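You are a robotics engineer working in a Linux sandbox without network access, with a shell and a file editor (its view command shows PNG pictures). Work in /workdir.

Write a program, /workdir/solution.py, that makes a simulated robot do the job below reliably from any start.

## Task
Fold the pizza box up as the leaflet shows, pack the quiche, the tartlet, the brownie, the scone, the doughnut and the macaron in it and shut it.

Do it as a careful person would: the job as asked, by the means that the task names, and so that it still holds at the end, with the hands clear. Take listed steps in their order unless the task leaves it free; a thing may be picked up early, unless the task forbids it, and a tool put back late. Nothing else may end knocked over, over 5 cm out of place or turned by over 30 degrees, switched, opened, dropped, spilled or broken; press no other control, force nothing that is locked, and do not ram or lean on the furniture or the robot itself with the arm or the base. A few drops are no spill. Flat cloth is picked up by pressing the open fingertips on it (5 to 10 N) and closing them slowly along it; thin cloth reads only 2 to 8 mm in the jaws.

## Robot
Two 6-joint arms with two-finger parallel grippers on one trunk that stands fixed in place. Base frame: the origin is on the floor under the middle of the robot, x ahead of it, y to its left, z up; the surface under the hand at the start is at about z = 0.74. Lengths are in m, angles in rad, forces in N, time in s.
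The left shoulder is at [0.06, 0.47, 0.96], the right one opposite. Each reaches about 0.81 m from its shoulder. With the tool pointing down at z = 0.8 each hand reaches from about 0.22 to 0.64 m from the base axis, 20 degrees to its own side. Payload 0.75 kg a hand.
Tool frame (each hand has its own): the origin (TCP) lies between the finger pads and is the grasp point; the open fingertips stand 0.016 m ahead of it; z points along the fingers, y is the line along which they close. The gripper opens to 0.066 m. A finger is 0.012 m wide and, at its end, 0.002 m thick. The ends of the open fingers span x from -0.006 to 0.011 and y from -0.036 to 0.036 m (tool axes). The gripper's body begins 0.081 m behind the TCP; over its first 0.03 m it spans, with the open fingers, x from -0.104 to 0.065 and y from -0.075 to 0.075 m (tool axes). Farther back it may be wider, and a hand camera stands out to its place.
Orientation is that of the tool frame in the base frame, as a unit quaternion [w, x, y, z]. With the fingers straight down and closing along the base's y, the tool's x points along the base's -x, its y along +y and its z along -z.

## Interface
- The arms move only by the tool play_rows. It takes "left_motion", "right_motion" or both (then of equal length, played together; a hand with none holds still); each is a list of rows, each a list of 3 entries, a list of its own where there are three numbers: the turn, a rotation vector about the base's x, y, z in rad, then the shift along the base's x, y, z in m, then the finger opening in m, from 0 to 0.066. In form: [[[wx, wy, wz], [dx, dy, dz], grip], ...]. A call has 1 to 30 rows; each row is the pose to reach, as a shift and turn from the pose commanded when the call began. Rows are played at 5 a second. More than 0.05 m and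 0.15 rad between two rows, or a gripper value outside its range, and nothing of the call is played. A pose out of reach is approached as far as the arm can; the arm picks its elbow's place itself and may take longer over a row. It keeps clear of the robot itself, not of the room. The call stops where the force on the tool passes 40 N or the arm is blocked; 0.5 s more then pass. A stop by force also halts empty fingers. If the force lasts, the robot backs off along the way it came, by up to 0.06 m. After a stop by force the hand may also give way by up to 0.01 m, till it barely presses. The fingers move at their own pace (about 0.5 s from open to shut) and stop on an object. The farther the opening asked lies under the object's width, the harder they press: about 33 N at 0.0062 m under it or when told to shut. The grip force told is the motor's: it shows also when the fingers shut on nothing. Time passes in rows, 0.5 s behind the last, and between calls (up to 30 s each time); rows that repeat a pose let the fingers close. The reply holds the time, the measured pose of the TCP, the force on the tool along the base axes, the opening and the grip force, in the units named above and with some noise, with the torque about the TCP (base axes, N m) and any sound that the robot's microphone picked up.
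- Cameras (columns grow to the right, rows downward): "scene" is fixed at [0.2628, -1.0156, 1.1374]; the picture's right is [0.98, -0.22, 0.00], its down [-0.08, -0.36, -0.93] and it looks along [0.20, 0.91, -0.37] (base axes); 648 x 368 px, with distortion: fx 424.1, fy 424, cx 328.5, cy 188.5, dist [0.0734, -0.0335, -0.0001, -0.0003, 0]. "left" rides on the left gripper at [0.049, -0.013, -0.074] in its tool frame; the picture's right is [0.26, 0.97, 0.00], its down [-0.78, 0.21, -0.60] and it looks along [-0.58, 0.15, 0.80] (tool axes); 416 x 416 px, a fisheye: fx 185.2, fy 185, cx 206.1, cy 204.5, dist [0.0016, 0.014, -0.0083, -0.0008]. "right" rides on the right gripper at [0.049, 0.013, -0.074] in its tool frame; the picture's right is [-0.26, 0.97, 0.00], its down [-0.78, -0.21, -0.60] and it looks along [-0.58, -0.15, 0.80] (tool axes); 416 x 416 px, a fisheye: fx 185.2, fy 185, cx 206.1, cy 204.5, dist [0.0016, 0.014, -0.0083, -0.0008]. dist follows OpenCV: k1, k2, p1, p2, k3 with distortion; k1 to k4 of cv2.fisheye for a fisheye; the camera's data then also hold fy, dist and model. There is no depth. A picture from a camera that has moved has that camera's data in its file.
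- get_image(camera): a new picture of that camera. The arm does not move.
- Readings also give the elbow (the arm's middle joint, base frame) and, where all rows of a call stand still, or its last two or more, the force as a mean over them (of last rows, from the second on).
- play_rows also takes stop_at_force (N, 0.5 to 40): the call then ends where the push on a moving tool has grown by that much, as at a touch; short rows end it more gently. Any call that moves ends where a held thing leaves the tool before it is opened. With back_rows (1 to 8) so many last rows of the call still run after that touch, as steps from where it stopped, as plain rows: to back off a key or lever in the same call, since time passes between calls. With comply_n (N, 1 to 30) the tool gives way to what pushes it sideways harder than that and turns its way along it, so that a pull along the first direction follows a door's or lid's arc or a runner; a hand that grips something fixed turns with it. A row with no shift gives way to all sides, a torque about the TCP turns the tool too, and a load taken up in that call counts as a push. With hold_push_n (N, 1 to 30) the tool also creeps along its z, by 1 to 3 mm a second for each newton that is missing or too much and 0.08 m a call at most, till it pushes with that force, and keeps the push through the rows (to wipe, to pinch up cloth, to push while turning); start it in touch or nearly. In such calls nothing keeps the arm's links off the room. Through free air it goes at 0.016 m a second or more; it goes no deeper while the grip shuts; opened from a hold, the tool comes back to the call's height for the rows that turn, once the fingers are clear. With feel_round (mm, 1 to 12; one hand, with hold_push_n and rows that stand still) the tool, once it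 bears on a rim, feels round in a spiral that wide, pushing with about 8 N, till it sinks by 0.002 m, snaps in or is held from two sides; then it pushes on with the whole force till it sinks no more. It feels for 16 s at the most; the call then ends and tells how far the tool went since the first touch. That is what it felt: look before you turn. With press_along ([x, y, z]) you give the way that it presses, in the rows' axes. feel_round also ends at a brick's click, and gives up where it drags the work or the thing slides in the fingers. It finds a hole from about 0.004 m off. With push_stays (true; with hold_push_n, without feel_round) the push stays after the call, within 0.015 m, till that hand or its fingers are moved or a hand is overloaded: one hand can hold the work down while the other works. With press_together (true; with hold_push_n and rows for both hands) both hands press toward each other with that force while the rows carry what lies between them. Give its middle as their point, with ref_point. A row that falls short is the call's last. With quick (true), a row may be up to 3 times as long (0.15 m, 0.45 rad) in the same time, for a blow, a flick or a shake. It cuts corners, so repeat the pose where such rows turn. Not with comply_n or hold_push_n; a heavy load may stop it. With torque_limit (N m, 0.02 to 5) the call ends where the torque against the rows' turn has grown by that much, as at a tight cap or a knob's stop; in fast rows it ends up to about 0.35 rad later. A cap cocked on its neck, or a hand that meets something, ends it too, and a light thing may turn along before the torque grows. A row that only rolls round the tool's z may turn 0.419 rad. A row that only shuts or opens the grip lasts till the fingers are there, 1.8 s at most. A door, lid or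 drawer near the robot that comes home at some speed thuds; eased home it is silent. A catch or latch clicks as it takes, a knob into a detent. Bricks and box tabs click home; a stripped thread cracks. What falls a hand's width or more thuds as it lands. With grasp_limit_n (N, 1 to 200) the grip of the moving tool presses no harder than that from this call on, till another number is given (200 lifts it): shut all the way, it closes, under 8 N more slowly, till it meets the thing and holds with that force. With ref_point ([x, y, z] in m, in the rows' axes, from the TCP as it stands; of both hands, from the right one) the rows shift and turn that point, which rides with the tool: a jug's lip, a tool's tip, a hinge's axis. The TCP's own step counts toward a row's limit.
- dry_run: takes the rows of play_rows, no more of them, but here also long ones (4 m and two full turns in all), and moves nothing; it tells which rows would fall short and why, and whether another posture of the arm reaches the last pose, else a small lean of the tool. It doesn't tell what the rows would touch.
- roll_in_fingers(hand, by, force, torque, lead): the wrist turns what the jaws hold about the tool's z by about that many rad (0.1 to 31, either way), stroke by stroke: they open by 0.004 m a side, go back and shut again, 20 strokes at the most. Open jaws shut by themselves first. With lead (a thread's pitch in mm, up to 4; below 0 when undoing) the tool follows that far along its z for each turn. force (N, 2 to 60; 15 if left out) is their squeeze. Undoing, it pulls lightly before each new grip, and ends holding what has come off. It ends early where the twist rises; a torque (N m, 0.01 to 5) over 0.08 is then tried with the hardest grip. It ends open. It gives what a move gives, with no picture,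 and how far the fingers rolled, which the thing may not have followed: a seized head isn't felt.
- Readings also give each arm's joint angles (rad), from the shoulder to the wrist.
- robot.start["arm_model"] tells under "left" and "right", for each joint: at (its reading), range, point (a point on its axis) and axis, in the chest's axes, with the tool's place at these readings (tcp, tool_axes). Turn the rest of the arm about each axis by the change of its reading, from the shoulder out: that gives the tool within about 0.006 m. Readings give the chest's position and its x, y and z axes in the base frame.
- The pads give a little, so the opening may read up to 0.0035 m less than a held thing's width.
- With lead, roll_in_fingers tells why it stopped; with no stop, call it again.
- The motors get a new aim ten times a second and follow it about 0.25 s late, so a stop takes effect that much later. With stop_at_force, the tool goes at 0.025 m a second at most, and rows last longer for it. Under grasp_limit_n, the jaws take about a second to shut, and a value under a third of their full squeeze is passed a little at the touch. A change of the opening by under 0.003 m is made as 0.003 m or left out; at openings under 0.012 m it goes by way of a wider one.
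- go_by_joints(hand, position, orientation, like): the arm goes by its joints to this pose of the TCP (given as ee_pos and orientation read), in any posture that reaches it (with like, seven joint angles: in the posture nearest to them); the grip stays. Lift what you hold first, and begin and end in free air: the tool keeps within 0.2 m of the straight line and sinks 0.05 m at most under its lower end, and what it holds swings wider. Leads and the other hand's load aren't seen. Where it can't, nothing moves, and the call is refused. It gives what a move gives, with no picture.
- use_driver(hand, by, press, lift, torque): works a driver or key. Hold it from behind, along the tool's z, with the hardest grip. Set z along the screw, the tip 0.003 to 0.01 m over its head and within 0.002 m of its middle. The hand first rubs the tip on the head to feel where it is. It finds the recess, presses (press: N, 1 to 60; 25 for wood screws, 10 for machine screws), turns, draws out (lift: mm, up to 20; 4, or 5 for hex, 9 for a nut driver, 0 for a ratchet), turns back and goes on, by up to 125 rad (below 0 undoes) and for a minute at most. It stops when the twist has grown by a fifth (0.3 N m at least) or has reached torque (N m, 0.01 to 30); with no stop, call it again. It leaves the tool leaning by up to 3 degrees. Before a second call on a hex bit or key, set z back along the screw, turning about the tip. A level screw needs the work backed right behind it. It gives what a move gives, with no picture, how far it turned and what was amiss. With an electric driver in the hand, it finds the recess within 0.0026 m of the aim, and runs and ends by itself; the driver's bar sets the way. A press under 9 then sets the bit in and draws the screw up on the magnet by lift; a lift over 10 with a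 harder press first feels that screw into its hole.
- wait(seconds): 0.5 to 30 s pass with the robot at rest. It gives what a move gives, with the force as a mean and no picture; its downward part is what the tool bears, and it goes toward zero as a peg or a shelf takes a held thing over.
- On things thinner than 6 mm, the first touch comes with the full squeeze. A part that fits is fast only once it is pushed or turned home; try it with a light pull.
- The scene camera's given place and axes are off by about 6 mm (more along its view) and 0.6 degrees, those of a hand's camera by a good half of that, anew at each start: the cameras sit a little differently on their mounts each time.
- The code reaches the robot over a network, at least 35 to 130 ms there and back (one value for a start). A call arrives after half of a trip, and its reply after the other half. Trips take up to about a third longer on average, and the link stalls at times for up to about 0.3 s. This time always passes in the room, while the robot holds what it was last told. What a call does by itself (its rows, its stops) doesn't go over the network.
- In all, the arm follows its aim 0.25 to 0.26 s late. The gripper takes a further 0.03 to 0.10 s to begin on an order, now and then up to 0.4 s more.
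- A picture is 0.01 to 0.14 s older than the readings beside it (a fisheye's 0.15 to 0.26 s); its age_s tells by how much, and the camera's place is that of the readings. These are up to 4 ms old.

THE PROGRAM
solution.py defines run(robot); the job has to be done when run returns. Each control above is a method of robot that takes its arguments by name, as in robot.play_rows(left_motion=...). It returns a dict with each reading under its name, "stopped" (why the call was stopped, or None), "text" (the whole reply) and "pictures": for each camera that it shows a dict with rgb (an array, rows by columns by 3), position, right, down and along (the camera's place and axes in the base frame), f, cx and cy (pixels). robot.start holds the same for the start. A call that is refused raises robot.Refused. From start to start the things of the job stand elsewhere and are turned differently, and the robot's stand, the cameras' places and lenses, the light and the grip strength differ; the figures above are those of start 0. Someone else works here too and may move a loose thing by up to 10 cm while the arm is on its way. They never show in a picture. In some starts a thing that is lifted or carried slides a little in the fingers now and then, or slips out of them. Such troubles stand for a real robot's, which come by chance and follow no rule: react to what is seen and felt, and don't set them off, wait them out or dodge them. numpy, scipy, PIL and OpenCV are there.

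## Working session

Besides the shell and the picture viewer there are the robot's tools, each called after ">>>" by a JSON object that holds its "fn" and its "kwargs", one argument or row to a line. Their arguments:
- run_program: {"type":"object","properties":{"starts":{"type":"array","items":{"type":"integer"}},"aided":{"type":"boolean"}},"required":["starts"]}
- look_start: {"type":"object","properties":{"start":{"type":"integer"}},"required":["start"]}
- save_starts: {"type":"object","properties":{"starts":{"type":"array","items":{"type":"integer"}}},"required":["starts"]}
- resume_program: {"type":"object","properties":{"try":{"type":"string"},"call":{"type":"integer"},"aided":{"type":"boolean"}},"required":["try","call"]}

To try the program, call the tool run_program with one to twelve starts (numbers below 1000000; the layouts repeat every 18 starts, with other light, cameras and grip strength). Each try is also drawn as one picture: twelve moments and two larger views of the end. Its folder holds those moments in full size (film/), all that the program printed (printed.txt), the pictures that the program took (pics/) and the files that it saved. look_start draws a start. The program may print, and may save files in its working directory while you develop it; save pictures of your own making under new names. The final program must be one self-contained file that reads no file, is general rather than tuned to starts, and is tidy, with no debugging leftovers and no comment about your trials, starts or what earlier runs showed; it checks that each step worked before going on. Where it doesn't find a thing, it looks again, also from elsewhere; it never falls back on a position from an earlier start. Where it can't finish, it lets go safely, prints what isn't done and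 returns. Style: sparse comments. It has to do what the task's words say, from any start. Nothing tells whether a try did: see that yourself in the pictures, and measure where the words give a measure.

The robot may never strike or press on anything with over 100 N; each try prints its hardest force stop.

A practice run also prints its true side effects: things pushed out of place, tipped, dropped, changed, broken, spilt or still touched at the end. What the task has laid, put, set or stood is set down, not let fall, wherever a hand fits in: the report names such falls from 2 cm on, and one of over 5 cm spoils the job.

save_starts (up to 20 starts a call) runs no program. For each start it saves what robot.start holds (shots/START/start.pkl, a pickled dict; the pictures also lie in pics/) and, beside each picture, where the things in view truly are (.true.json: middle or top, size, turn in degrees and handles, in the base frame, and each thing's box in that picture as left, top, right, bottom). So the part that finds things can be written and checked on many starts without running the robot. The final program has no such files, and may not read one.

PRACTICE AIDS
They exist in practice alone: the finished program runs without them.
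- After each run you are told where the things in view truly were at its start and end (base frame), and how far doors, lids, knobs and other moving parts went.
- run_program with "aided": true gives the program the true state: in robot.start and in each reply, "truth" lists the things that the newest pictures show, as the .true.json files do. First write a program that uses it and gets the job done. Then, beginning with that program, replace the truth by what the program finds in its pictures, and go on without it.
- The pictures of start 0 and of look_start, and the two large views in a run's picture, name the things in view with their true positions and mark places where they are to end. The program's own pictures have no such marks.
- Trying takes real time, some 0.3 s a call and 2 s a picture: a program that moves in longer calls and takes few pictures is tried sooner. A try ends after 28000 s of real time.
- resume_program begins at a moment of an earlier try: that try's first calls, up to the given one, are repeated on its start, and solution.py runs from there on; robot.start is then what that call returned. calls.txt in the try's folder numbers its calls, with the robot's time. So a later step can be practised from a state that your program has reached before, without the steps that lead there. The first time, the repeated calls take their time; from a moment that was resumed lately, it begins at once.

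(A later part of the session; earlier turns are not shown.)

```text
truly, at the start (base frame, m): pizza box middle [0.394, -0.216, 0.741], turned 166.0 degrees; quiche middle [0.491, 0.295, 0.759], turned -146.0 degrees; pizza box inside top [0.394, -0.217, 0.743], turned 166.0 degrees; tartlet middle [0.423, 0.249, 0.759], turned -146.0 degrees; brownie middle [0.537, 0.227, 0.76], turned -146.0 degrees; scone middle [0.468, 0.181, 0.763], turned -146.0 degrees; doughnut middle [0.582, 0.158, 0.761], turned -146.0 degrees; macaron middle [0.514, 0.113, 0.761], turned -146.0 degrees; pizza box right front ear middle [0.306, -0.063, 0.741], turned to -0.0 degrees (shut 90.0, open 0.0); pizza box front wall middle [0.424, -0.092, 0.741], turned to -0.0 degrees (shut 90.0, open 0.0); pizza box wall top middle [0.431, -0.065, 0.741], turned to -0.0 degrees (shut 90.0, open 0.0); pizza box inner wall middle [0.437, -0.038, 0.741], turned to 0.0 degrees (shut 90.0, open 0.0); pizza box right side middle [0.276, -0.187, 0.741], turned to 0.0 degrees (shut 90.0, open 0.0); pizza box left front ear middle [0.542, -0.12, 0.741], turned to -0.0 degrees (shut 90.0, open 0.0); pastry board middle [0.503, 0.204, 0.745], turned -146.0 degrees; pizza box left side middle [0.513, -0.244, 0.741], turned to 0.0 degrees (shut 90.0, open 0.0)
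truly, at the end (base frame, m): pizza box middle [0.363, -0.041, 0.741], turned 179.0 degrees; pizza box inside top [0.363, -0.043, 0.743], turned 179.0 degrees; pizza box back wall middle [0.36, -0.144, 0.767], turned to 87.6 degrees (shut 90.0, open 0.0); pizza box wall top middle [0.365, 0.057, 0.792], turned to 90.1 degrees (shut 90.0, open 0.0); pastry board middle [0.503, 0.204, 0.745], turned -146.0 degrees; pizza box lid middle [0.363, -0.049, 0.788], turned to 94.3 degrees (shut 90.0, open 0.0); pizza box right lid wing middle [0.272, -0.044, 0.768], turned to 92.6 degrees (shut 90.0, open 0.0); pizza box front wall middle [0.365, 0.06, 0.767], turned to 89.4 degrees (shut 90.0, open 0.0); pizza box right side middle [0.266, -0.039, 0.767], turned to 89.6 degrees (shut 90.0, open 0.0); pizza box inner wall middle [0.365, 0.053, 0.767], turned to 89.0 degrees (shut 90.0, open 0.0); pizza box lid flap middle [0.365, 0.049, 0.764], turned to 85.4 degrees (shut 90.0, open 0.0); pizza box left side middle [0.459, -0.044, 0.767], turned to 89.6 degrees (shut 90.0, open 0.0)
truly, parts that move: pizza box right front ear turns from 90 (shut) to 0 (open) degrees: -0 at the start, -5.6 to 171.3 on the way, 89.6 at the end; pizza box front wall turns from 90 (shut) to 0 (open) degrees: -0 at the start, -0 to 91.2 on the way, 89.4 at the end; pizza box wall top turns from 90 (shut) to 0 (open) degrees: -0 at the start, -0.3 to 98.5 on the way, 90.1 at the end; pizza box inner wall turns from 90 (shut) to 0 (open) degrees: 0 at the start, 0 to 110.5 on the way, 89 at the end; pizza box right side turns from 90 (shut) to 0 (open) degrees: 0 at the start, 0 to 137.3 on the way, 89.6 at the end; pizza box left front ear turns from 90 (shut) to 0 (open) degrees: -0 at the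 start, -8.4 to 172 on the way, 89.6 at the end; pizza box left side turns from 90 (shut) to 0 (open) degrees: 0 at the start, 0 to 138.7 on the way, 89.6 at the end; pizza box right back ear turns from 90 (shut) to 0 (open) degrees: 0 at the start, -5.6 to 172 on the way, 89.5 at the end
packing the doughnut: it has moved
packing the macaron: stopped in row 6 (left hand): the held thing left the tool; the commanded pose is now the measured one
The box is folded, packed and shut.

start 126: the program ran to its end; ended at 1169 s after 746 calls; force stops 0; side effects: none; picture: runs/130_start126/film.png
truly, at the start (base frame, m): pizza box middle [0.435, -0.171, 0.741], turned 179.0 degrees; quiche middle [0.557, 0.168, 0.759], turned -24.0 degrees; pizza box inside top [0.435, -0.173, 0.743], turned 179.0 degrees; tartlet middle [0.632, 0.135, 0.759], turned -24.0 degrees; brownie middle [0.59, 0.243, 0.76], turned -24.0 degrees; scone middle [0.665, 0.21, 0.763], turned -24.0 degrees; doughnut middle [0.622, 0.318, 0.761], turned -24.0 degrees; macaron middle [0.697, 0.286, 0.761], turned -24.0 degrees; pizza box right side middle [0.313, -0.169, 0.741], turned to 0.0 degrees (shut 90.0, open 0.0); pizza box right front ear middle [0.316, -0.042, 0.741], turned to -0.0 degrees (shut 90.0, open 0.0); pizza box front wall middle [0.437, -0.045, 0.741], turned to -0.0 degrees (shut 90.0, open 0.0); pizza box wall top middle [0.438, -0.016, 0.741], turned to -0.0 degrees (shut 90.0, open 0.0); pizza box inner wall middle [0.438, 0.012, 0.741], turned to 0.0 degrees (shut 90.0, open 0.0); pizza box right back ear middle [0.311, -0.295, 0.741], turned to 0.0 degrees (shut 90.0, open 0.0); pizza box back wall middle [0.432, -0.298, 0.741], turned to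 -0.0 degrees (shut 90.0, open 0.0); pizza box left side middle [0.556, -0.174, 0.741], turned to 0.0 degrees (shut 90.0, open 0.0)
truly, at the end (base frame, m): pizza box middle [0.366, -0.036, 0.741], turned -179.0 degrees; pizza box inside top [0.366, -0.038, 0.743], turned -179.0 degrees; pizza box right back ear middle [0.3, -0.136, 0.767], turned to 89.5 degrees (shut 90.0, open 0.0); pizza box back wall middle [0.368, -0.139, 0.767], turned to 87.6 degrees (shut 90.0, open 0.0); pizza box wall top middle [0.364, 0.062, 0.792], turned to 88.9 degrees (shut 90.0, open 0.0); pizza box lid middle [0.367, -0.043, 0.788], turned to 94.3 degrees (shut 90.0, open 0.0); pizza box front wall middle [0.364, 0.066, 0.767], turned to 89.4 degrees (shut 90.0, open 0.0); pizza box right lid wing middle [0.275, -0.042, 0.768], turned to 91.7 degrees (shut 90.0, open 0.0); pizza box inner wall middle [0.365, 0.059, 0.767], turned to 90.3 degrees (shut 90.0, open 0.0); pizza box right side middle [0.27, -0.038, 0.767], turned to 89.6 degrees (shut 90.0, open 0.0); pizza box left side middle [0.463, -0.034, 0.767], turned to 89.6 degrees (shut 90.0, open 0.0); pastry board middle [0.627, 0.228, 0.745], turned -23.0 degrees
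truly, parts that move: pizza box right side turns from 90 (shut) to 0 (open) degrees: 0 at the start, 0 to 138.6 on the way, 89.6 at the end; pizza box right front ear turns from 90 (shut) to 0 (open) degrees: -0 at the start, -8.2 to 171.5 on the way, 89.6 at the end; pizza box front wall turns from 90 (shut) to 0 (open) degrees: -0 at the start, -0.2 to 91.2 on the way, 89.4 at the end; pizza box wall top turns from 90 (shut) to 0 (open) degrees: -0 at the start, -0.3 to 98.3 on the way, 88.9 at the end; pizza box inner wall turns from 90 (shut) to 0 (open) degrees: 0 at the start, 0 to 110.7 on the way, 90.3 at the end; pizza box right back ear turns from 90 (shut) to 0 (open) degrees: 0 at the start, -8.2 to 172 on the way, 89.5 at the end; pizza box back wall turns from 90 (shut) to 0 (open) degrees: -0 at the start, -1.5 to 90.6 on the way, 87.6 at the end; pizza box left side turns from 90 (shut) to 0 (open) degrees: 0 at the start, 0 to 137.1 on the way, 89.6 at the end
packing the scone: it has moved
packing the scone: it has moved
The box is folded, packed and shut.

start 127: the program ran to its end; ended at 1214 s after 757 calls; force stops 1, the hardest at 40 N; side effects: none; picture: runs/130_start127/film.png
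truly, at the start (base frame, m): pizza box middle [0.509, -0.206, 0.741], turned -167.0 degrees; quiche middle [0.398, 0.144, 0.759], turned -12.0 degrees; pizza box inside top [0.51, -0.208, 0.743], turned -167.0 degrees; tartlet middle [0.478, 0.127, 0.759], turned -12.0 degrees; brownie middle [0.415, 0.224, 0.76], turned -12.0 degrees; scone middle [0.495, 0.207, 0.763], turned -12.0 degrees; doughnut middle [0.433, 0.305, 0.761], turned -12.0 degrees; macaron middle [0.513, 0.287, 0.761], turned -12.0 degrees; pastry board middle [0.455, 0.216, 0.745], turned -12.0 degrees; pizza box right front ear middle [0.362, -0.11, 0.741], turned to -0.0 degrees (shut 90.0, open 0.0); pizza box wall top middle [0.474, -0.055, 0.741], turned to -0.0 degrees (shut 90.0, open 0.0); pizza box front wall middle [0.48, -0.083, 0.741], turned to -0.0 degrees (shut 90.0, open 0.0); pizza box inner wall middle [0.468, -0.028, 0.741], turned to 0.0 degrees (shut 90.0, open 0.0); pizza box right side middle [0.391, -0.234, 0.741], turned to 0.0 degrees (shut 90.0, open 0.0); pizza box left front ear middle [0.599, -0.054, 0.741], turned to -0.0 degrees (shut 90.0, open 0.0); pizza box right back ear middle [0.42, -0.357, 0.741], turned to 0.0 degrees (shut 90.0, open 0.0)
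truly, at the end (base frame, m): pizza box middle [0.366, -0.049, 0.741], turned 179.0 degrees; pizza box inside top [0.366, -0.051, 0.743], turned 179.0 degrees; pizza box back wall middle [0.364, -0.151, 0.767], turned to 87.6 degrees (shut 90.0, open 0.0); pastry board middle [0.455, 0.216, 0.745], turned -12.0 degrees; pizza box wall top middle [0.367, 0.05, 0.792], turned to 90.2 degrees (shut 90.0, open 0.0); pizza box lid middle [0.365, -0.056, 0.788], turned to 94.3 degrees (shut 90.0, open 0.0); pizza box right lid wing middle [0.274, -0.052, 0.768], turned to 90.1 degrees (shut 90.0, open 0.0); pizza box front wall middle [0.367, 0.053, 0.767], turned to 89.4 degrees (shut 90.0, open 0.0); pizza box right side middle [0.269, -0.047, 0.767], turned to 89.6 degrees (shut 90.0, open 0.0); pizza box inner wall middle [0.367, 0.046, 0.767], turned to 89.0 degrees (shut 90.0, open 0.0); pizza box left side middle [0.462, -0.05, 0.767], turned to 89.6 degrees (shut 90.0, open 0.0)
truly, parts that move: pizza box right front ear turns from 90 (shut) to 0 (open) degrees: -0 at the start, -8.2 to 172 on the way, 89.6 at the end; pizza box wall top turns from 90 (shut) to 0 (open) degrees: -0 at the start, -0.2 to 98.5 on the way, 90.2 at the end; pizza box front wall turns from 90 (shut) to 0 (open) degrees: -0 at the start, -0.4 to 91.1 on the way, 89.4 at the end; pizza box inner wall turns from 90 (shut) to 0 (open) degrees: 0 at the start, 0 to 110.3 on the way, 89 at the end; pizza box right side turns from 90 (shut) to 0 (open) degrees: 0 at the start, 0 to 138.5 on the way, 89.6 at the end; pizza box left front ear turns from 90 (shut) to 0 (open) degrees: -0 at the start, -8.8 to 172 on the way, 89.6 at the end; pizza box right back ear turns from 90 (shut) to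 0 (open) degrees: 0 at the start, -8.1 to 172 on the way, 89.5 at the end; pizza box back wall turns from 90 (shut) to 0 (open) degrees: -0 at the start, -2.3 to 90.5 on the way, 87.6 at the end
folding the side+: stopped in row 1 (right hand): the force on the tool passed its limit at 40 N (the readings are from after the stop); the commanded pose is now the measured one
The box is folded, packed and shut.

start 128: the program ran to its end; ended at 1260 s after 779 calls; force stops 1, the hardest at 40 N; side effects: none; picture: runs/130_start128/film.png
truly, at the start (base frame, m): pizza box middle [0.435, -0.268, 0.741], turned 176.0 degrees; quiche middle [0.49, 0.216, 0.759], turned -126.0 degrees; pizza box inside top [0.435, -0.27, 0.743], turned 176.0 degrees; tartlet middle [0.442, 0.15, 0.759], turned -126.0 degrees; brownie middle [0.557, 0.168, 0.76], turned -126.0 degrees; scone middle [0.508, 0.102, 0.763], turned -126.0 degrees; doughnut middle [0.623, 0.12, 0.761], turned -126.0 degrees; macaron middle [0.575, 0.053, 0.761], turned -126.0 degrees; pizza box right front ear middle [0.322, -0.133, 0.741], turned to -0.0 degrees (shut 90.0, open 0.0); pizza box wall top middle [0.445, -0.114, 0.741], turned to -0.0 degrees (shut 90.0, open 0.0); pizza box front wall middle [0.443, -0.142, 0.741], turned to -0.0 degrees (shut 90.0, open 0.0); pizza box inner wall middle [0.447, -0.086, 0.741], turned to 0.0 degrees (shut 90.0, open 0.0); pizza box right side middle [0.313, -0.26, 0.741], turned to 0.0 degrees (shut 90.0, open 0.0); pastry board middle [0.533, 0.135, 0.745], turned -126.0 degrees; pizza box left front ear middle [0.564, -0.149, 0.741], turned to -0.0 degrees (shut 90.0, open 0.0); pizza box right back ear middle [0.305,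 -0.386, 0.741], turned to 0.0 degrees (shut 90.0, open 0.0)
truly, at the end (base frame, m): pizza box inside top [0.36, -0.04, 0.743], turned 178.0 degrees; pizza box back wall middle [0.357, -0.141, 0.767], turned to 87.6 degrees (shut 90.0, open 0.0); pizza box wall top middle [0.363, 0.06, 0.792], turned to 89.7 degrees (shut 90.0, open 0.0); pizza box right front ear middle [0.295, 0.062, 0.767], turned to 89.6 degrees (shut 90.0, open 0.0); pizza box lid middle [0.36, -0.046, 0.788], turned to 94.3 degrees (shut 90.0, open 0.0); pizza box front wall middle [0.363, 0.063, 0.767], turned to 89.4 degrees (shut 90.0, open 0.0); pizza box right lid wing middle [0.269, -0.04, 0.768], turned to 92.5 degrees (shut 90.0, open 0.0); pizza box inner wall middle [0.363, 0.056, 0.767], turned to 89.5 degrees (shut 90.0, open 0.0); pizza box right side middle [0.263, -0.036, 0.767], turned to 89.6 degrees (shut 90.0, open 0.0); pizza box lid flap middle [0.363, 0.051, 0.764], turned to 85.4 degrees (shut 90.0, open 0.0); pizza box left side middle [0.457, -0.041, 0.767], turned to 89.6 degrees (shut 90.0, open 0.0); pastry board middle [0.532, 0.135, 0.745], turned -126.0 degrees
truly, parts that move: pizza box right front ear turns from 90 (shut) to 0 (open) degrees: -0 at the start, -7.5 to 170.5 on the way, 89.6 at the end; pizza box wall top turns from 90 (shut) to 0 (open) degrees: -0 at the start, -0.3 to 96.4 on the way, 89.7 at the end; pizza box front wall turns from 90 (shut) to 0 (open) degrees: -0 at the start, -0 to 91.2 on the way, 89.4 at the end; pizza box inner wall turns from 90 (shut) to 0 (open) degrees: 0 at the start, 0 to 110.3 on the way, 89.5 at the end; pizza box right side turns from 90 (shut) to 0 (open) degrees: 0 at the start, 0 to 138.2 on the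 way, 89.6 at the end; pizza box left front ear turns from 90 (shut) to 0 (open) degrees: -0 at the start, -5.5 to 172 on the way, 89.6 at the end; pizza box right back ear turns from 90 (shut) to 0 (open) degrees: 0 at the start, -7.5 to 172 on the way, 89.5 at the end; pizza box left side turns from 90 (shut) to 0 (open) degrees: 0 at the start, 0 to 137.2 on the way, 89.6 at the end
folding the side+: stopped in row 3 (right hand): the force on the tool passed its limit at 40 N (the readings are from after the stop); the commanded pose is now the measured one
locking the front wall: the card does not give way
The box is folded, packed and shut.

start 129: the program ran to its end; ended at 1354 s after 875 calls; force stops 0; side effects: none; picture: runs/130_start129/film.png
truly, at the start (base frame, m): pizza box middle [0.415, -0.166, 0.741], turned 151.0 degrees; quiche middle [0.541, 0.125, 0.759], turned 76.0 degrees; pizza box inside top [0.415, -0.168, 0.743], turned 151.0 degrees; tartlet middle [0.561, 0.205, 0.759], turned 76.0 degrees; brownie middle [0.461, 0.145, 0.76], turned 76.0 degrees; scone middle [0.481, 0.225, 0.763], turned 76.0 degrees; doughnut middle [0.382, 0.165, 0.761], turned 76.0 degrees; macaron middle [0.402, 0.245, 0.761], turned 76.0 degrees; pizza box right side middle [0.309, -0.108, 0.741], turned to 0.0 degrees (shut 90.0, open 0.0); pizza box right front ear middle [0.371, 0.004, 0.741], turned to 0.0 degrees (shut 90.0, open 0.0); pizza box right back ear middle [0.248, -0.218, 0.741], turned to 0.0 degrees (shut 90.0, open 0.0); pizza box front wall middle [0.477, -0.055, 0.741], turned to -0.0 degrees (shut 90.0, open 0.0); pizza box back wall middle [0.354, -0.277, 0.741], turned to -0.0 degrees (shut 90.0,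 open 0.0); pizza box wall top middle [0.49, -0.03, 0.741], turned to -0.0 degrees (shut 90.0, open 0.0); pizza box inner wall middle [0.504, -0.006, 0.741], turned to 0.0 degrees (shut 90.0, open 0.0); pastry board middle [0.471, 0.185, 0.745], turned 76.0 degrees
truly, at the end (base frame, m): pizza box inside top [0.358, -0.045, 0.743], turned 178.0 degrees; pizza box back wall middle [0.354, -0.146, 0.767], turned to 87.6 degrees (shut 90.0, open 0.0); pastry board middle [0.471, 0.185, 0.745], turned 76.0 degrees; pizza box wall top middle [0.362, 0.055, 0.791], turned to 91.1 degrees (shut 90.0, open 0.0); pizza box right front ear middle [0.295, 0.057, 0.767], turned to 89.6 degrees (shut 90.0, open 0.0); pizza box front wall middle [0.362, 0.058, 0.767], turned to 89.4 degrees (shut 90.0, open 0.0); pizza box lid middle [0.358, -0.051, 0.788], turned to 94.4 degrees (shut 90.0, open 0.0); pizza box inner wall middle [0.362, 0.051, 0.767], turned to 88.1 degrees (shut 90.0, open 0.0); pizza box right lid wing middle [0.266, -0.044, 0.768], turned to 90.4 degrees (shut 90.0, open 0.0); pizza box lid flap middle [0.362, 0.046, 0.764], turned to 85.4 degrees (shut 90.0, open 0.0); pizza box right side middle [0.262, -0.04, 0.767], turned to 89.6 degrees (shut 90.0, open 0.0); pizza box left side middle [0.455, -0.048, 0.767], turned to 89.6 degrees (shut 90.0, open 0.0)
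truly, parts that move: pizza box right side turns from 90 (shut) to 0 (open) degrees: 0 at the start, 0 to 139.9 on the way, 89.6 at the end; pizza box right front ear turns from 90 (shut) to 0 (open) degrees: 0 at the start, -11 to 172 on the way, 89.6 at the end; pizza box right back ear turns from 90 (shut) to 0 (open) degrees: 0 at the start, -11 to 172 on the way, 89.5 at the end; pizza box front wall turns from 90 (shut) to 0 (open) degrees: -0 at the start, -1.4 to 91.6 on the way, 89.4 at the end; pizza box back wall turns from 90 (shut) to 0 (open) degrees: -0 at the start, -2.8 to 90.6 on the way, 87.6 at the end; pizza box wall top turns from 90 (shut) to 0 (open) degrees: -0 at the start, -0.3 to 97.4 on the way, 91.1 at the end; pizza box inner wall turns from 90 (shut) to 0 (open) degrees: 0 at the start, 0 to 110.3 on the way, 88.1 at the end; pizza box left side turns from 90 (shut) to 0 (open) degrees: 0 at the start, 0 to 136.4 on the way, 89.6 at the end
locking the front wall: the card does not give way
packing the quiche: it has moved
packing the quiche: it has moved
packing the quiche: it has moved
The box is folded, packed and shut.

start 130: the program ran to its end; ended at 1244 s after 805 calls; force stops 0; side effects: none; picture: runs/130_start130/film.png
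truly, at the start (base frame, m): pizza box middle [0.445, -0.257, 0.741], turned -155.0 degrees; quiche middle [0.6, 0.196, 0.759], turned 101.0 degrees; pizza box inside top [0.445, -0.259, 0.743], turned -155.0 degrees; tartlet middle [0.583, 0.276, 0.759], turned 101.0 degrees; brownie middle [0.519, 0.179, 0.76], turned 101.0 degrees; scone middle [0.503, 0.26, 0.763], turned 101.0 degrees; doughnut middle [0.439, 0.163, 0.761], turned 101.0 degrees; macaron middle [0.423, 0.243, 0.761], turned 101.0 degrees; pizza box inner wall middle [0.368, -0.091, 0.741], turned to 0.0 degrees (shut 90.0, open 0.0); pizza box wall top middle [0.38, -0.116, 0.741], turned to -0.0 degrees (shut 90.0, open 0.0); pizza box front wall middle [0.392, -0.142, 0.741], turned to -0.0 degrees (shut 90.0, open 0.0); pizza box right front ear middle [0.281, -0.192, 0.741], turned to -0.0 degrees (shut 90.0, open 0.0); pizza box left front ear middle [0.502, -0.091, 0.741], turned to -0.0 degrees (shut 90.0, open 0.0); pizza box right side middle [0.334, -0.308, 0.741], turned to 0.0 degrees (shut 90.0, open 0.0); pastry board middle [0.511, 0.219, 0.745], turned 101.0 degrees; pizza box left side middle [0.555, -0.206, 0.741], turned to 0.0 degrees (shut 90.0, open 0.0)
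truly, at the end (base frame, m): pizza box middle [0.363, -0.052, 0.741], turned 179.0 degrees; pizza box inside top [0.363, -0.054, 0.743], turned 179.0 degrees; pizza box back wall middle [0.361, -0.154, 0.767], turned to 87.6 degrees (shut 90.0, open 0.0); pizza box lid middle [0.363, -0.059, 0.788], turned to 94.4 degrees (shut 90.0, open 0.0); pastry board middle [0.511, 0.22, 0.745], turned 101.0 degrees; pizza box right lid wing middle [0.271, -0.055, 0.768], turned to 90.7 degrees (shut 90.0, open 0.0); pizza box wall top middle [0.365, 0.047, 0.792], turned to 88.7 degrees (shut 90.0, open 0.0); pizza box right side middle [0.266, -0.05, 0.767], turned to 89.6 degrees (shut 90.0, open 0.0); pizza box front wall middle [0.365, 0.05, 0.767], turned to 89.4 degrees (shut 90.0, open 0.0); pizza box inner wall middle [0.365, 0.043, 0.767], turned to 90.5 degrees (shut 90.0, open 0.0); pizza box left side middle [0.46, -0.053, 0.767], turned to 89.6 degrees (shut 90.0, open 0.0)
truly, parts that move: pizza box inner wall turns from 90 (shut) to 0 (open) degrees: 0 at the start, 0 to 109.4 on the way, 90.5 at the end; pizza box wall top turns from 90 (shut) to 0 (open) degrees: -0 at the start, -0.2 to 97.4 on the way, 88.7 at the end; pizza box front wall turns from 90 (shut) to 0 (open) degrees: -0 at the start, -1 to 91.3 on the way, 89.4 at the end; pizza box right front ear turns from 90 (shut) to 0 (open) degrees: -0 at the start, -7.4 to 172 on the way, 89.6 at the end; pizza box left front ear turns from 90 (shut) to 0 (open) degrees: -0 at the start, -5.5 to 172 on the way, 89.6 at the end; pizza box right side turns from 90 (shut) to 0 (open) degrees: 0 at the start, 0 to 138.1 on the way, 89.6 at the end; pizza box left side turns from 90 (shut) to 0 (open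) degrees: 0 at the start, 0 to 137.3 on the way, 89.6 at the end; pizza box back wall turns from 90 (shut) to 0 (open) degrees: -0 at the start, -1.1 to 90.6 on the way, 87.6 at the end
packing the brownie: it has slipped from the fingers
The box is folded, packed and shut.

start 131: the program ran to its end; ended at 1368 s after 875 calls; force stops 0; side effects: none; picture: runs/130_start131/film.png
truly, at the start (base frame, m): pizza box middle [0.439, -0.247, 0.741], turned -169.0 degrees; quiche middle [0.44, 0.303, 0.759], turned -122.0 degrees; pizza box inside top [0.44, -0.249, 0.743], turned -169.0 degrees; tartlet middle [0.397, 0.233, 0.759], turned -122.0 degrees; brownie middle [0.51, 0.26, 0.76], turned -122.0 degrees; scone middle [0.467, 0.19, 0.763], turned -122.0 degrees; doughnut middle [0.58, 0.217, 0.761], turned -122.0 degrees; macaron middle [0.537, 0.147, 0.761], turned -122.0 degrees; pizza box right front ear middle [0.295, -0.146, 0.741], turned to -0.0 degrees (shut 90.0, open 0.0); pizza box wall top middle [0.409, -0.095, 0.741], turned to -0.0 degrees (shut 90.0, open 0.0); pizza box inner wall middle [0.404, -0.068, 0.741], turned to 0.0 degrees (shut 90.0, open 0.0); pizza box front wall middle [0.415, -0.123, 0.741], turned to -0.0 degrees (shut 90.0, open 0.0); pizza box right side middle [0.32, -0.271, 0.741], turned to 0.0 degrees (shut 90.0, open 0.0); pizza box left front ear middle [0.534, -0.098, 0.741], turned to -0.0 degrees (shut 90.0, open 0.0); pastry board middle [0.489, 0.225, 0.745], turned -122.0 degrees; pizza box left side middle [0.559, -0.224, 0.741], turned to 0.0 degrees (shut 90.0, open 0.0)
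truly, at the end (base frame, m): pizza box middle [0.356, -0.037, 0.741], turned -180.0 degrees; pizza box inside top [0.356, -0.038, 0.743], turned -180.0 degrees; pizza box right back ear middle [0.287, -0.135, 0.767], turned to 89.4 degrees (shut 90.0, open 0.0); pizza box back wall middle [0.356, -0.139, 0.767], turned to 87.6 degrees (shut 90.0, open 0.0); pastry board middle [0.489, 0.225, 0.745], turned -122.0 degrees; pizza box wall top middle [0.355, 0.062, 0.792], turned to 88.5 degrees (shut 90.0, open 0.0); pizza box lid middle [0.356, -0.044, 0.788], turned to 94.3 degrees (shut 90.0, open 0.0); pizza box right lid wing middle [0.264, -0.041, 0.768], turned to 91.7 degrees (shut 90.0, open 0.0); pizza box front wall middle [0.355, 0.065, 0.767], turned to 89.4 degrees (shut 90.0, open 0.0); pizza box right side middle [0.259, -0.037, 0.767], turned to 89.6 degrees (shut 90.0, open 0.0); pizza box inner wall middle [0.355, 0.058, 0.767], turned to 90.7 degrees (shut 90.0, open 0.0); pizza box lid flap middle [0.355, 0.053, 0.764], turned to 85.4 degrees (shut 90.0, open 0.0); pizza box left side middle [0.452, -0.036, 0.767], turned to 89.6 degrees (shut 90.0, open 0.0)
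truly, parts that move: pizza box right front ear turns from 90 (shut) to 0 (open) degrees: -0 at the start, -10.5 to 172 on the way, 89.6 at the end; pizza box wall top turns from 90 (shut) to 0 (open) degrees: -0 at the start, -0.3 to 97.5 on the way, 88.5 at the end; pizza box inner wall turns from 90 (shut) to 0 (open) degrees: 0 at the start, 0 to 109.2 on the way, 90.7 at the end; pizza box front wall turns from 90 (shut) to 0 (open) degrees: -0 at the start, -0 to 91.2 on the way, 89.4 at the end; pizza box right side turns from 90 (shut) to 0 (open) degrees: 0 at the start, 0 to 139.6 on the way, 89.6 at the end; pizza box left front ear turns from 90 (shut) to 0 (open) degrees: -0 at the start, -5.6 to 172 on the way, 89.6 at the end; pizza box left side turns from 90 (shut) to 0 (open) degrees: 0 at the start, 0 to 137.3 on the way, 89.6 at the end; pizza box back wall turns from 90 (shut) to 0 (open) degrees: -0 at the start, -1.9 to 90.5 on the way, 87.6 at the end
folding the back ear-: the box is not seen
locking the front wall: the card does not give way
locking the front wall: nothing is under the fingertips
The box is folded, packed and shut.

start 132: the program ran to its end; ended at 1241 s after 785 calls; force stops 0; side effects: none; picture: runs/130_start132/film.png
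truly, at the start (base frame, m): pizza box middle [0.497, -0.191, 0.741], turned -169.0 degrees; quiche middle [0.533, 0.101, 0.759], turned 4.0 degrees; pizza box inside top [0.497, -0.193, 0.743], turned -169.0 degrees; tartlet middle [0.615, 0.107, 0.759], turned 4.0 degrees; brownie middle [0.528, 0.183, 0.76], turned 4.0 degrees; scone middle [0.61, 0.188, 0.763], turned 4.0 degrees; doughnut middle [0.522, 0.265, 0.761], turned 4.0 degrees; macaron middle [0.604, 0.27, 0.761], turned 4.0 degrees; pizza box right front ear middle [0.353, -0.09, 0.741], turned to -0.0 degrees (shut 90.0, open 0.0); pizza box right side middle [0.378, -0.215, 0.741], turned to 0.0 degrees (shut 90.0, open 0.0); pizza box front wall middle [0.472, -0.067, 0.741], turned to -0.0 degrees (shut 90.0, open 0.0); pizza box wall top middle [0.467, -0.039, 0.741], turned to -0.0 degrees (shut 90.0, open 0.0); pizza box inner wall middle [0.461, -0.012, 0.741], turned to 0.0 degrees (shut 90.0, open 0.0); pastry board middle [0.569, 0.186, 0.745], turned 4.0 degrees; pizza box right back ear middle [0.403, -0.339, 0.741], turned to 0.0 degrees (shut 90.0, open 0.0); pizza box left front ear middle [0.591, -0.043, 0.741], turned to -0.0 degrees (shut 90.0, open 0.0)
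truly, at the end (base frame, m): pizza box middle [0.361, -0.048, 0.741], turned 180.0 degrees; pizza box inside top [0.361, -0.049, 0.743], turned 180.0 degrees; pizza box right back ear middle [0.292, -0.146, 0.767], turned to 89.5 degrees (shut 90.0, open 0.0); pizza box back wall middle [0.361, -0.15, 0.767], turned to 87.6 degrees (shut 90.0, open 0.0); pizza box wall top middle [0.362, 0.051, 0.792], turned to 90.3 degrees (shut 90.0, open 0.0); pizza box lid middle [0.361, -0.055, 0.788], turned to 94.3 degrees (shut 90.0, open 0.0); pizza box right lid wing middle [0.271, -0.051, 0.768], turned to 94.1 degrees (shut 90.0, open 0.0); pizza box front wall middle [0.362, 0.054, 0.767], turned to 89.4 degrees (shut 90.0, open 0.0); pizza box right side middle [0.265, -0.047, 0.767], turned to 89.6 degrees (shut 90.0, open 0.0); pizza box inner wall middle [0.362, 0.047, 0.767], turned to 88.9 degrees (shut 90.0, open 0.0); pizza box lid flap middle [0.362, 0.042, 0.764], turned to 85.4 degrees (shut 90.0, open 0.0); pastry board middle [0.569, 0.186, 0.745], turned 4.0 degrees; pizza box left side middle [0.458, -0.048, 0.767], turned to 89.6 degrees (shut 90.0, open 0.0)
truly, parts that move: pizza box right front ear turns from 90 (shut) to 0 (open) degrees: -0 at the start, -6.8 to 172 on the way, 89.6 at the end; pizza box right side turns from 90 (shut) to 0 (open) degrees: 0 at the start, 0 to 137.9 on the way, 89.6 at the end; pizza box front wall turns from 90 (shut) to 0 (open) degrees: -0 at the start, -0.1 to 90.7 on the way, 89.4 at the end; pizza box wall top turns from 90 (shut) to 0 (open) degrees: -0 at the start, -0.3 to 97.9 on the way, 90.3 at the end; pizza box inner wall turns from 90 (shut) to 0 (open) degrees: 0 at the start, 0 to 109.9 on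 the way, 88.9 at the end; pizza box right back ear turns from 90 (shut) to 0 (open) degrees: 0 at the start, -6.8 to 172 on the way, 89.5 at the end; pizza box left front ear turns from 90 (shut) to 0 (open) degrees: -0 at the start, -6.5 to 172 on the way, 89.6 at the end; pizza box back wall turns from 90 (shut) to 0 (open) degrees: -0 at the start, -2.7 to 90.5 on the way, 87.6 at the end
The box is folded, packed and shut.

start 133: the program ran to its end; ended at 1188 s after 756 calls; force stops 0; side effects: none; picture: runs/130_start133/film.png
truly, at the start (base frame, m): pizza box middle [0.384, -0.092, 0.741], turned -148.0 degrees; quiche middle [0.606, 0.345, 0.759], turned 154.0 degrees; pizza box inside top [0.385, -0.094, 0.743], turned -148.0 degrees; tartlet middle [0.532, 0.381, 0.759], turned 154.0 degrees; brownie middle [0.569, 0.272, 0.76], turned 154.0 degrees; scone middle [0.496, 0.308, 0.763], turned 154.0 degrees; doughnut middle [0.533, 0.198, 0.761], turned 154.0 degrees; macaron middle [0.459, 0.234, 0.761], turned 154.0 degrees; pizza box front wall middle [0.318, 0.016, 0.741], turned to -0.0 degrees (shut 90.0, open 0.0); pizza box wall top middle [0.303, 0.04, 0.741], turned to -0.0 degrees (shut 90.0, open 0.0); pizza box right side middle [0.28, -0.156, 0.741], turned to 0.0 degrees (shut 90.0, open 0.0); pizza box right front ear middle [0.214, -0.047, 0.741], turned to -0.0 degrees (shut 90.0, open 0.0); pizza box inner wall middle [0.288, 0.064, 0.741], turned to 0.0 degrees (shut 90.0, open 0.0); pizza box left side middle [0.488, -0.029, 0.741], turned to 0.0 degrees (shut 90.0, open 0.0); pizza box left front ear middle [0.421, 0.08, 0.741], turned to -0.0 degrees (shut 90.0, open 0.0); pizza box back wall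 middle [0.45, -0.2, 0.741], turned to -0.0 degrees (shut 90.0, open 0.0)
truly, at the end (base frame, m): pizza box middle [0.372, -0.057, 0.741], turned -180.0 degrees; quiche middle [0.411, -0.118, 0.752], turned 119.0 degrees; pizza box inside top [0.372, -0.059, 0.743], turned -180.0 degrees; tartlet middle [0.336, -0.121, 0.752], turned 108.0 degrees; brownie middle [0.409, -0.063, 0.753], turned 90.0 degrees; scone middle [0.368, -0.019, 0.756], turned -125.0 degrees; doughnut middle [0.533, 0.198, 0.761], turned 154.0 degrees; macaron middle [0.459, 0.234, 0.761], turned 154.0 degrees; pizza box right lid wing middle [0.281, -0.3, 0.797], turned to 91.7 degrees (shut 90.0, open 0.0); pizza box lid flap middle [0.372, -0.401, 0.82], turned to 57.7 degrees (shut 90.0, open 0.0); pizza box lid middle [0.372, -0.301, 0.777], turned to 0.6 degrees (shut 90.0, open 0.0); pizza box left lid wing middle [0.463, -0.299, 0.797], turned to 94.1 degrees (shut 90.0, open 0.0); pizza box right back ear middle [0.303, -0.156, 0.767], turned to 88.1 degrees (shut 90.0, open 0.0); pizza box back wall middle [0.372, -0.183, 0.747], turned to 13.5 degrees (shut 90.0, open 0.0); pizza box left back ear middle [0.441, -0.156, 0.767], turned to 88.3 degrees (shut 90.0, open 0.0); pastry board middle [0.533, 0.29, 0.745], turned 154.0 degrees
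truly, parts that move: pizza box front wall turns from 90 (shut) to 0 (open) degrees: -0 at the start, -0 to 91.2 on the way, 89.4 at the end; pizza box wall top turns from 90 (shut) to 0 (open) degrees: -0 at the start, -0.3 to 96.6 on the way, 89 at the end; pizza box right side turns from 90 (shut) to 0 (open) degrees: 0 at the start, 0 to 138.1 on the way, 89.2 at the end; pizza box right front ear turns from 90 (shut) to 0 (open) degrees: -0 at the start, -7.4 to 172 on the way, 89.6 at the end; pizza box inner wall turns from 90 (shut) to 0 (open) degrees: 0 at the start, 0 to 109.4 on the way, 90.1 at the end; pizza box left side turns from 90 (shut) to 0 (open) degrees: 0 at the start, 0 to 136.7 on the way, 89.2 at the end; pizza box left front ear turns from 90 (shut) to 0 (open) degrees: -0 at the start, -4.4 to 172 on the way, 89.6 at the end; pizza box back wall turns from 90 (shut) to 0 (open) degrees: -0 at the start, -1.9 to 13.5 on the way, 13.5 at the end
packing the scone: stopped in row 22 (left hand): the held thing left the tool; the commanded pose is now the measured one
packing the scone: not found: scone
packing the scone: not found: scone
packing the scone: not found: scone
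packing the scone: not found: scone
packing the scone: not found: scone
Not done: packing the scone, packing the doughnut, packing the macaron, shutting the lid
```

```bash
cd /workdir && cp solution.py sol_130.py && cat t50.py && grep get_image runs/130_start133/calls.txt | tail -50 | awk '{printf "%s ",$1}'; sed -n 645,680p runs/130_start133/calls.txt | tr '\n' ';'
```

```text
import sys,glob,os,re
from PIL import Image, ImageDraw
d=f'/workdir/runs/{sys.argv[1]}'
calls=[l.split() for l in open(d+'/calls.txt')]
gi=[(int(c[0]),float(c[1])) for c in calls if c[3]=='get_image']
pics=sorted((p for p in glob.glob(d+'/pics/*.png') if not os.path.basename(p).startswith('000_')),key=lambda p:int(os.path.basename(p).split('_')[0]))
print(len(gi),len(pics))
a,b=int(sys.argv[2]),int(sys.argv[3]); size=int(sys.argv[4]) if len(sys.argv)>4 else 312
sel=[(g,p) for g,p in zip(gi,pics) if a<=g[0]<=b]
cols=max(1,1600//size); rows=(len(sel)+cols-1)//cols
W=Image.new('RGB',(min(cols,len(sel))*size,rows*size))
for k,((n,t),p) in enumerate(sel):
    m=Image.open(p).convert('RGB'); m.thumbnail((size,size)) if size<416 else None
    if size>416: m=m.resize((size,size*m.height//m.width))
    ImageDraw.Draw(m).text((3,3),f'{n} {t:.0f}s {os.path.basename(p)[:-4]}',fill=(255,255,0))
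    W.paste(m,(k%cols*size,k//cols*size))
W.save('/workdir/v/a.png'); print(len(sel))
595 597 602 606 609 611 616 620 623 625 632 636 639 641 649 652 655 658 661 664 667 670 673 676 679 682 685 688 691 694 697 700 703 706 709 712 715 718 721 724 727 730 733 736 739 742 745 748 751 754 645 1064.7 s play_rows;646 1069.8 s play_rows;647 1071.8 s go_by_joints;648 1073.1 s play_rows;649 1073.2 s get_image;650 1075.4 s go_by_joints;651 1076.2 s play_rows;652 1076.3 s get_image;653 1079.2 s go_by_joints;654 1080.0 s play_rows;655 1080.1 s get_image;656 1082.4 s go_by_joints;657 1083.2 s play_rows;658 1083.3 s get_image;659 1085.5 s go_by_joints;660 1086.4 s play_rows;661 1086.5 s get_image;662 1088.5 s go_by_joints;663 1089.3 s play_rows;664 1089.5 s get_image;665 1091.4 s go_by_joints;666 1092.3 s play_rows;667 1092.4 s get_image;668 1094.5 s go_by_joints;669 1095.4 s play_rows;670 1095.5 s get_image;671 1097.8 s go_by_joints;672 1098.6 s play_rows;673 1098.7 s get_image;674 1101.6 s go_by_joints;675 1102.4 s play_rows;676 1102.5 s get_image;677 1104.7 s go_by_joints;678 1105.5 s play_rows;679 1105.6 s get_image;680 1107.8 s go_by_joints;
```

```bash
cd /workdir && python3 t50.py 130_start133 632 667 400; sed -n 636,649p runs/130_start133/calls.txt | tr '\n' ';'
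```

```text
150 150
11
636 1052.8 s get_image;637 1056.1 s go_by_joints;638 1057.1 s play_rows;639 1057.2 s get_image;640 1058.0 s play_rows;641 1058.2 s get_image;642 1059.0 s play_rows;643 1060.8 s play_rows;644 1061.7 s play_rows;645 1064.7 s play_rows;646 1069.8 s play_rows;647 1071.8 s go_by_joints;648 1073.1 s play_rows;649 1073.2 s get_image;
```

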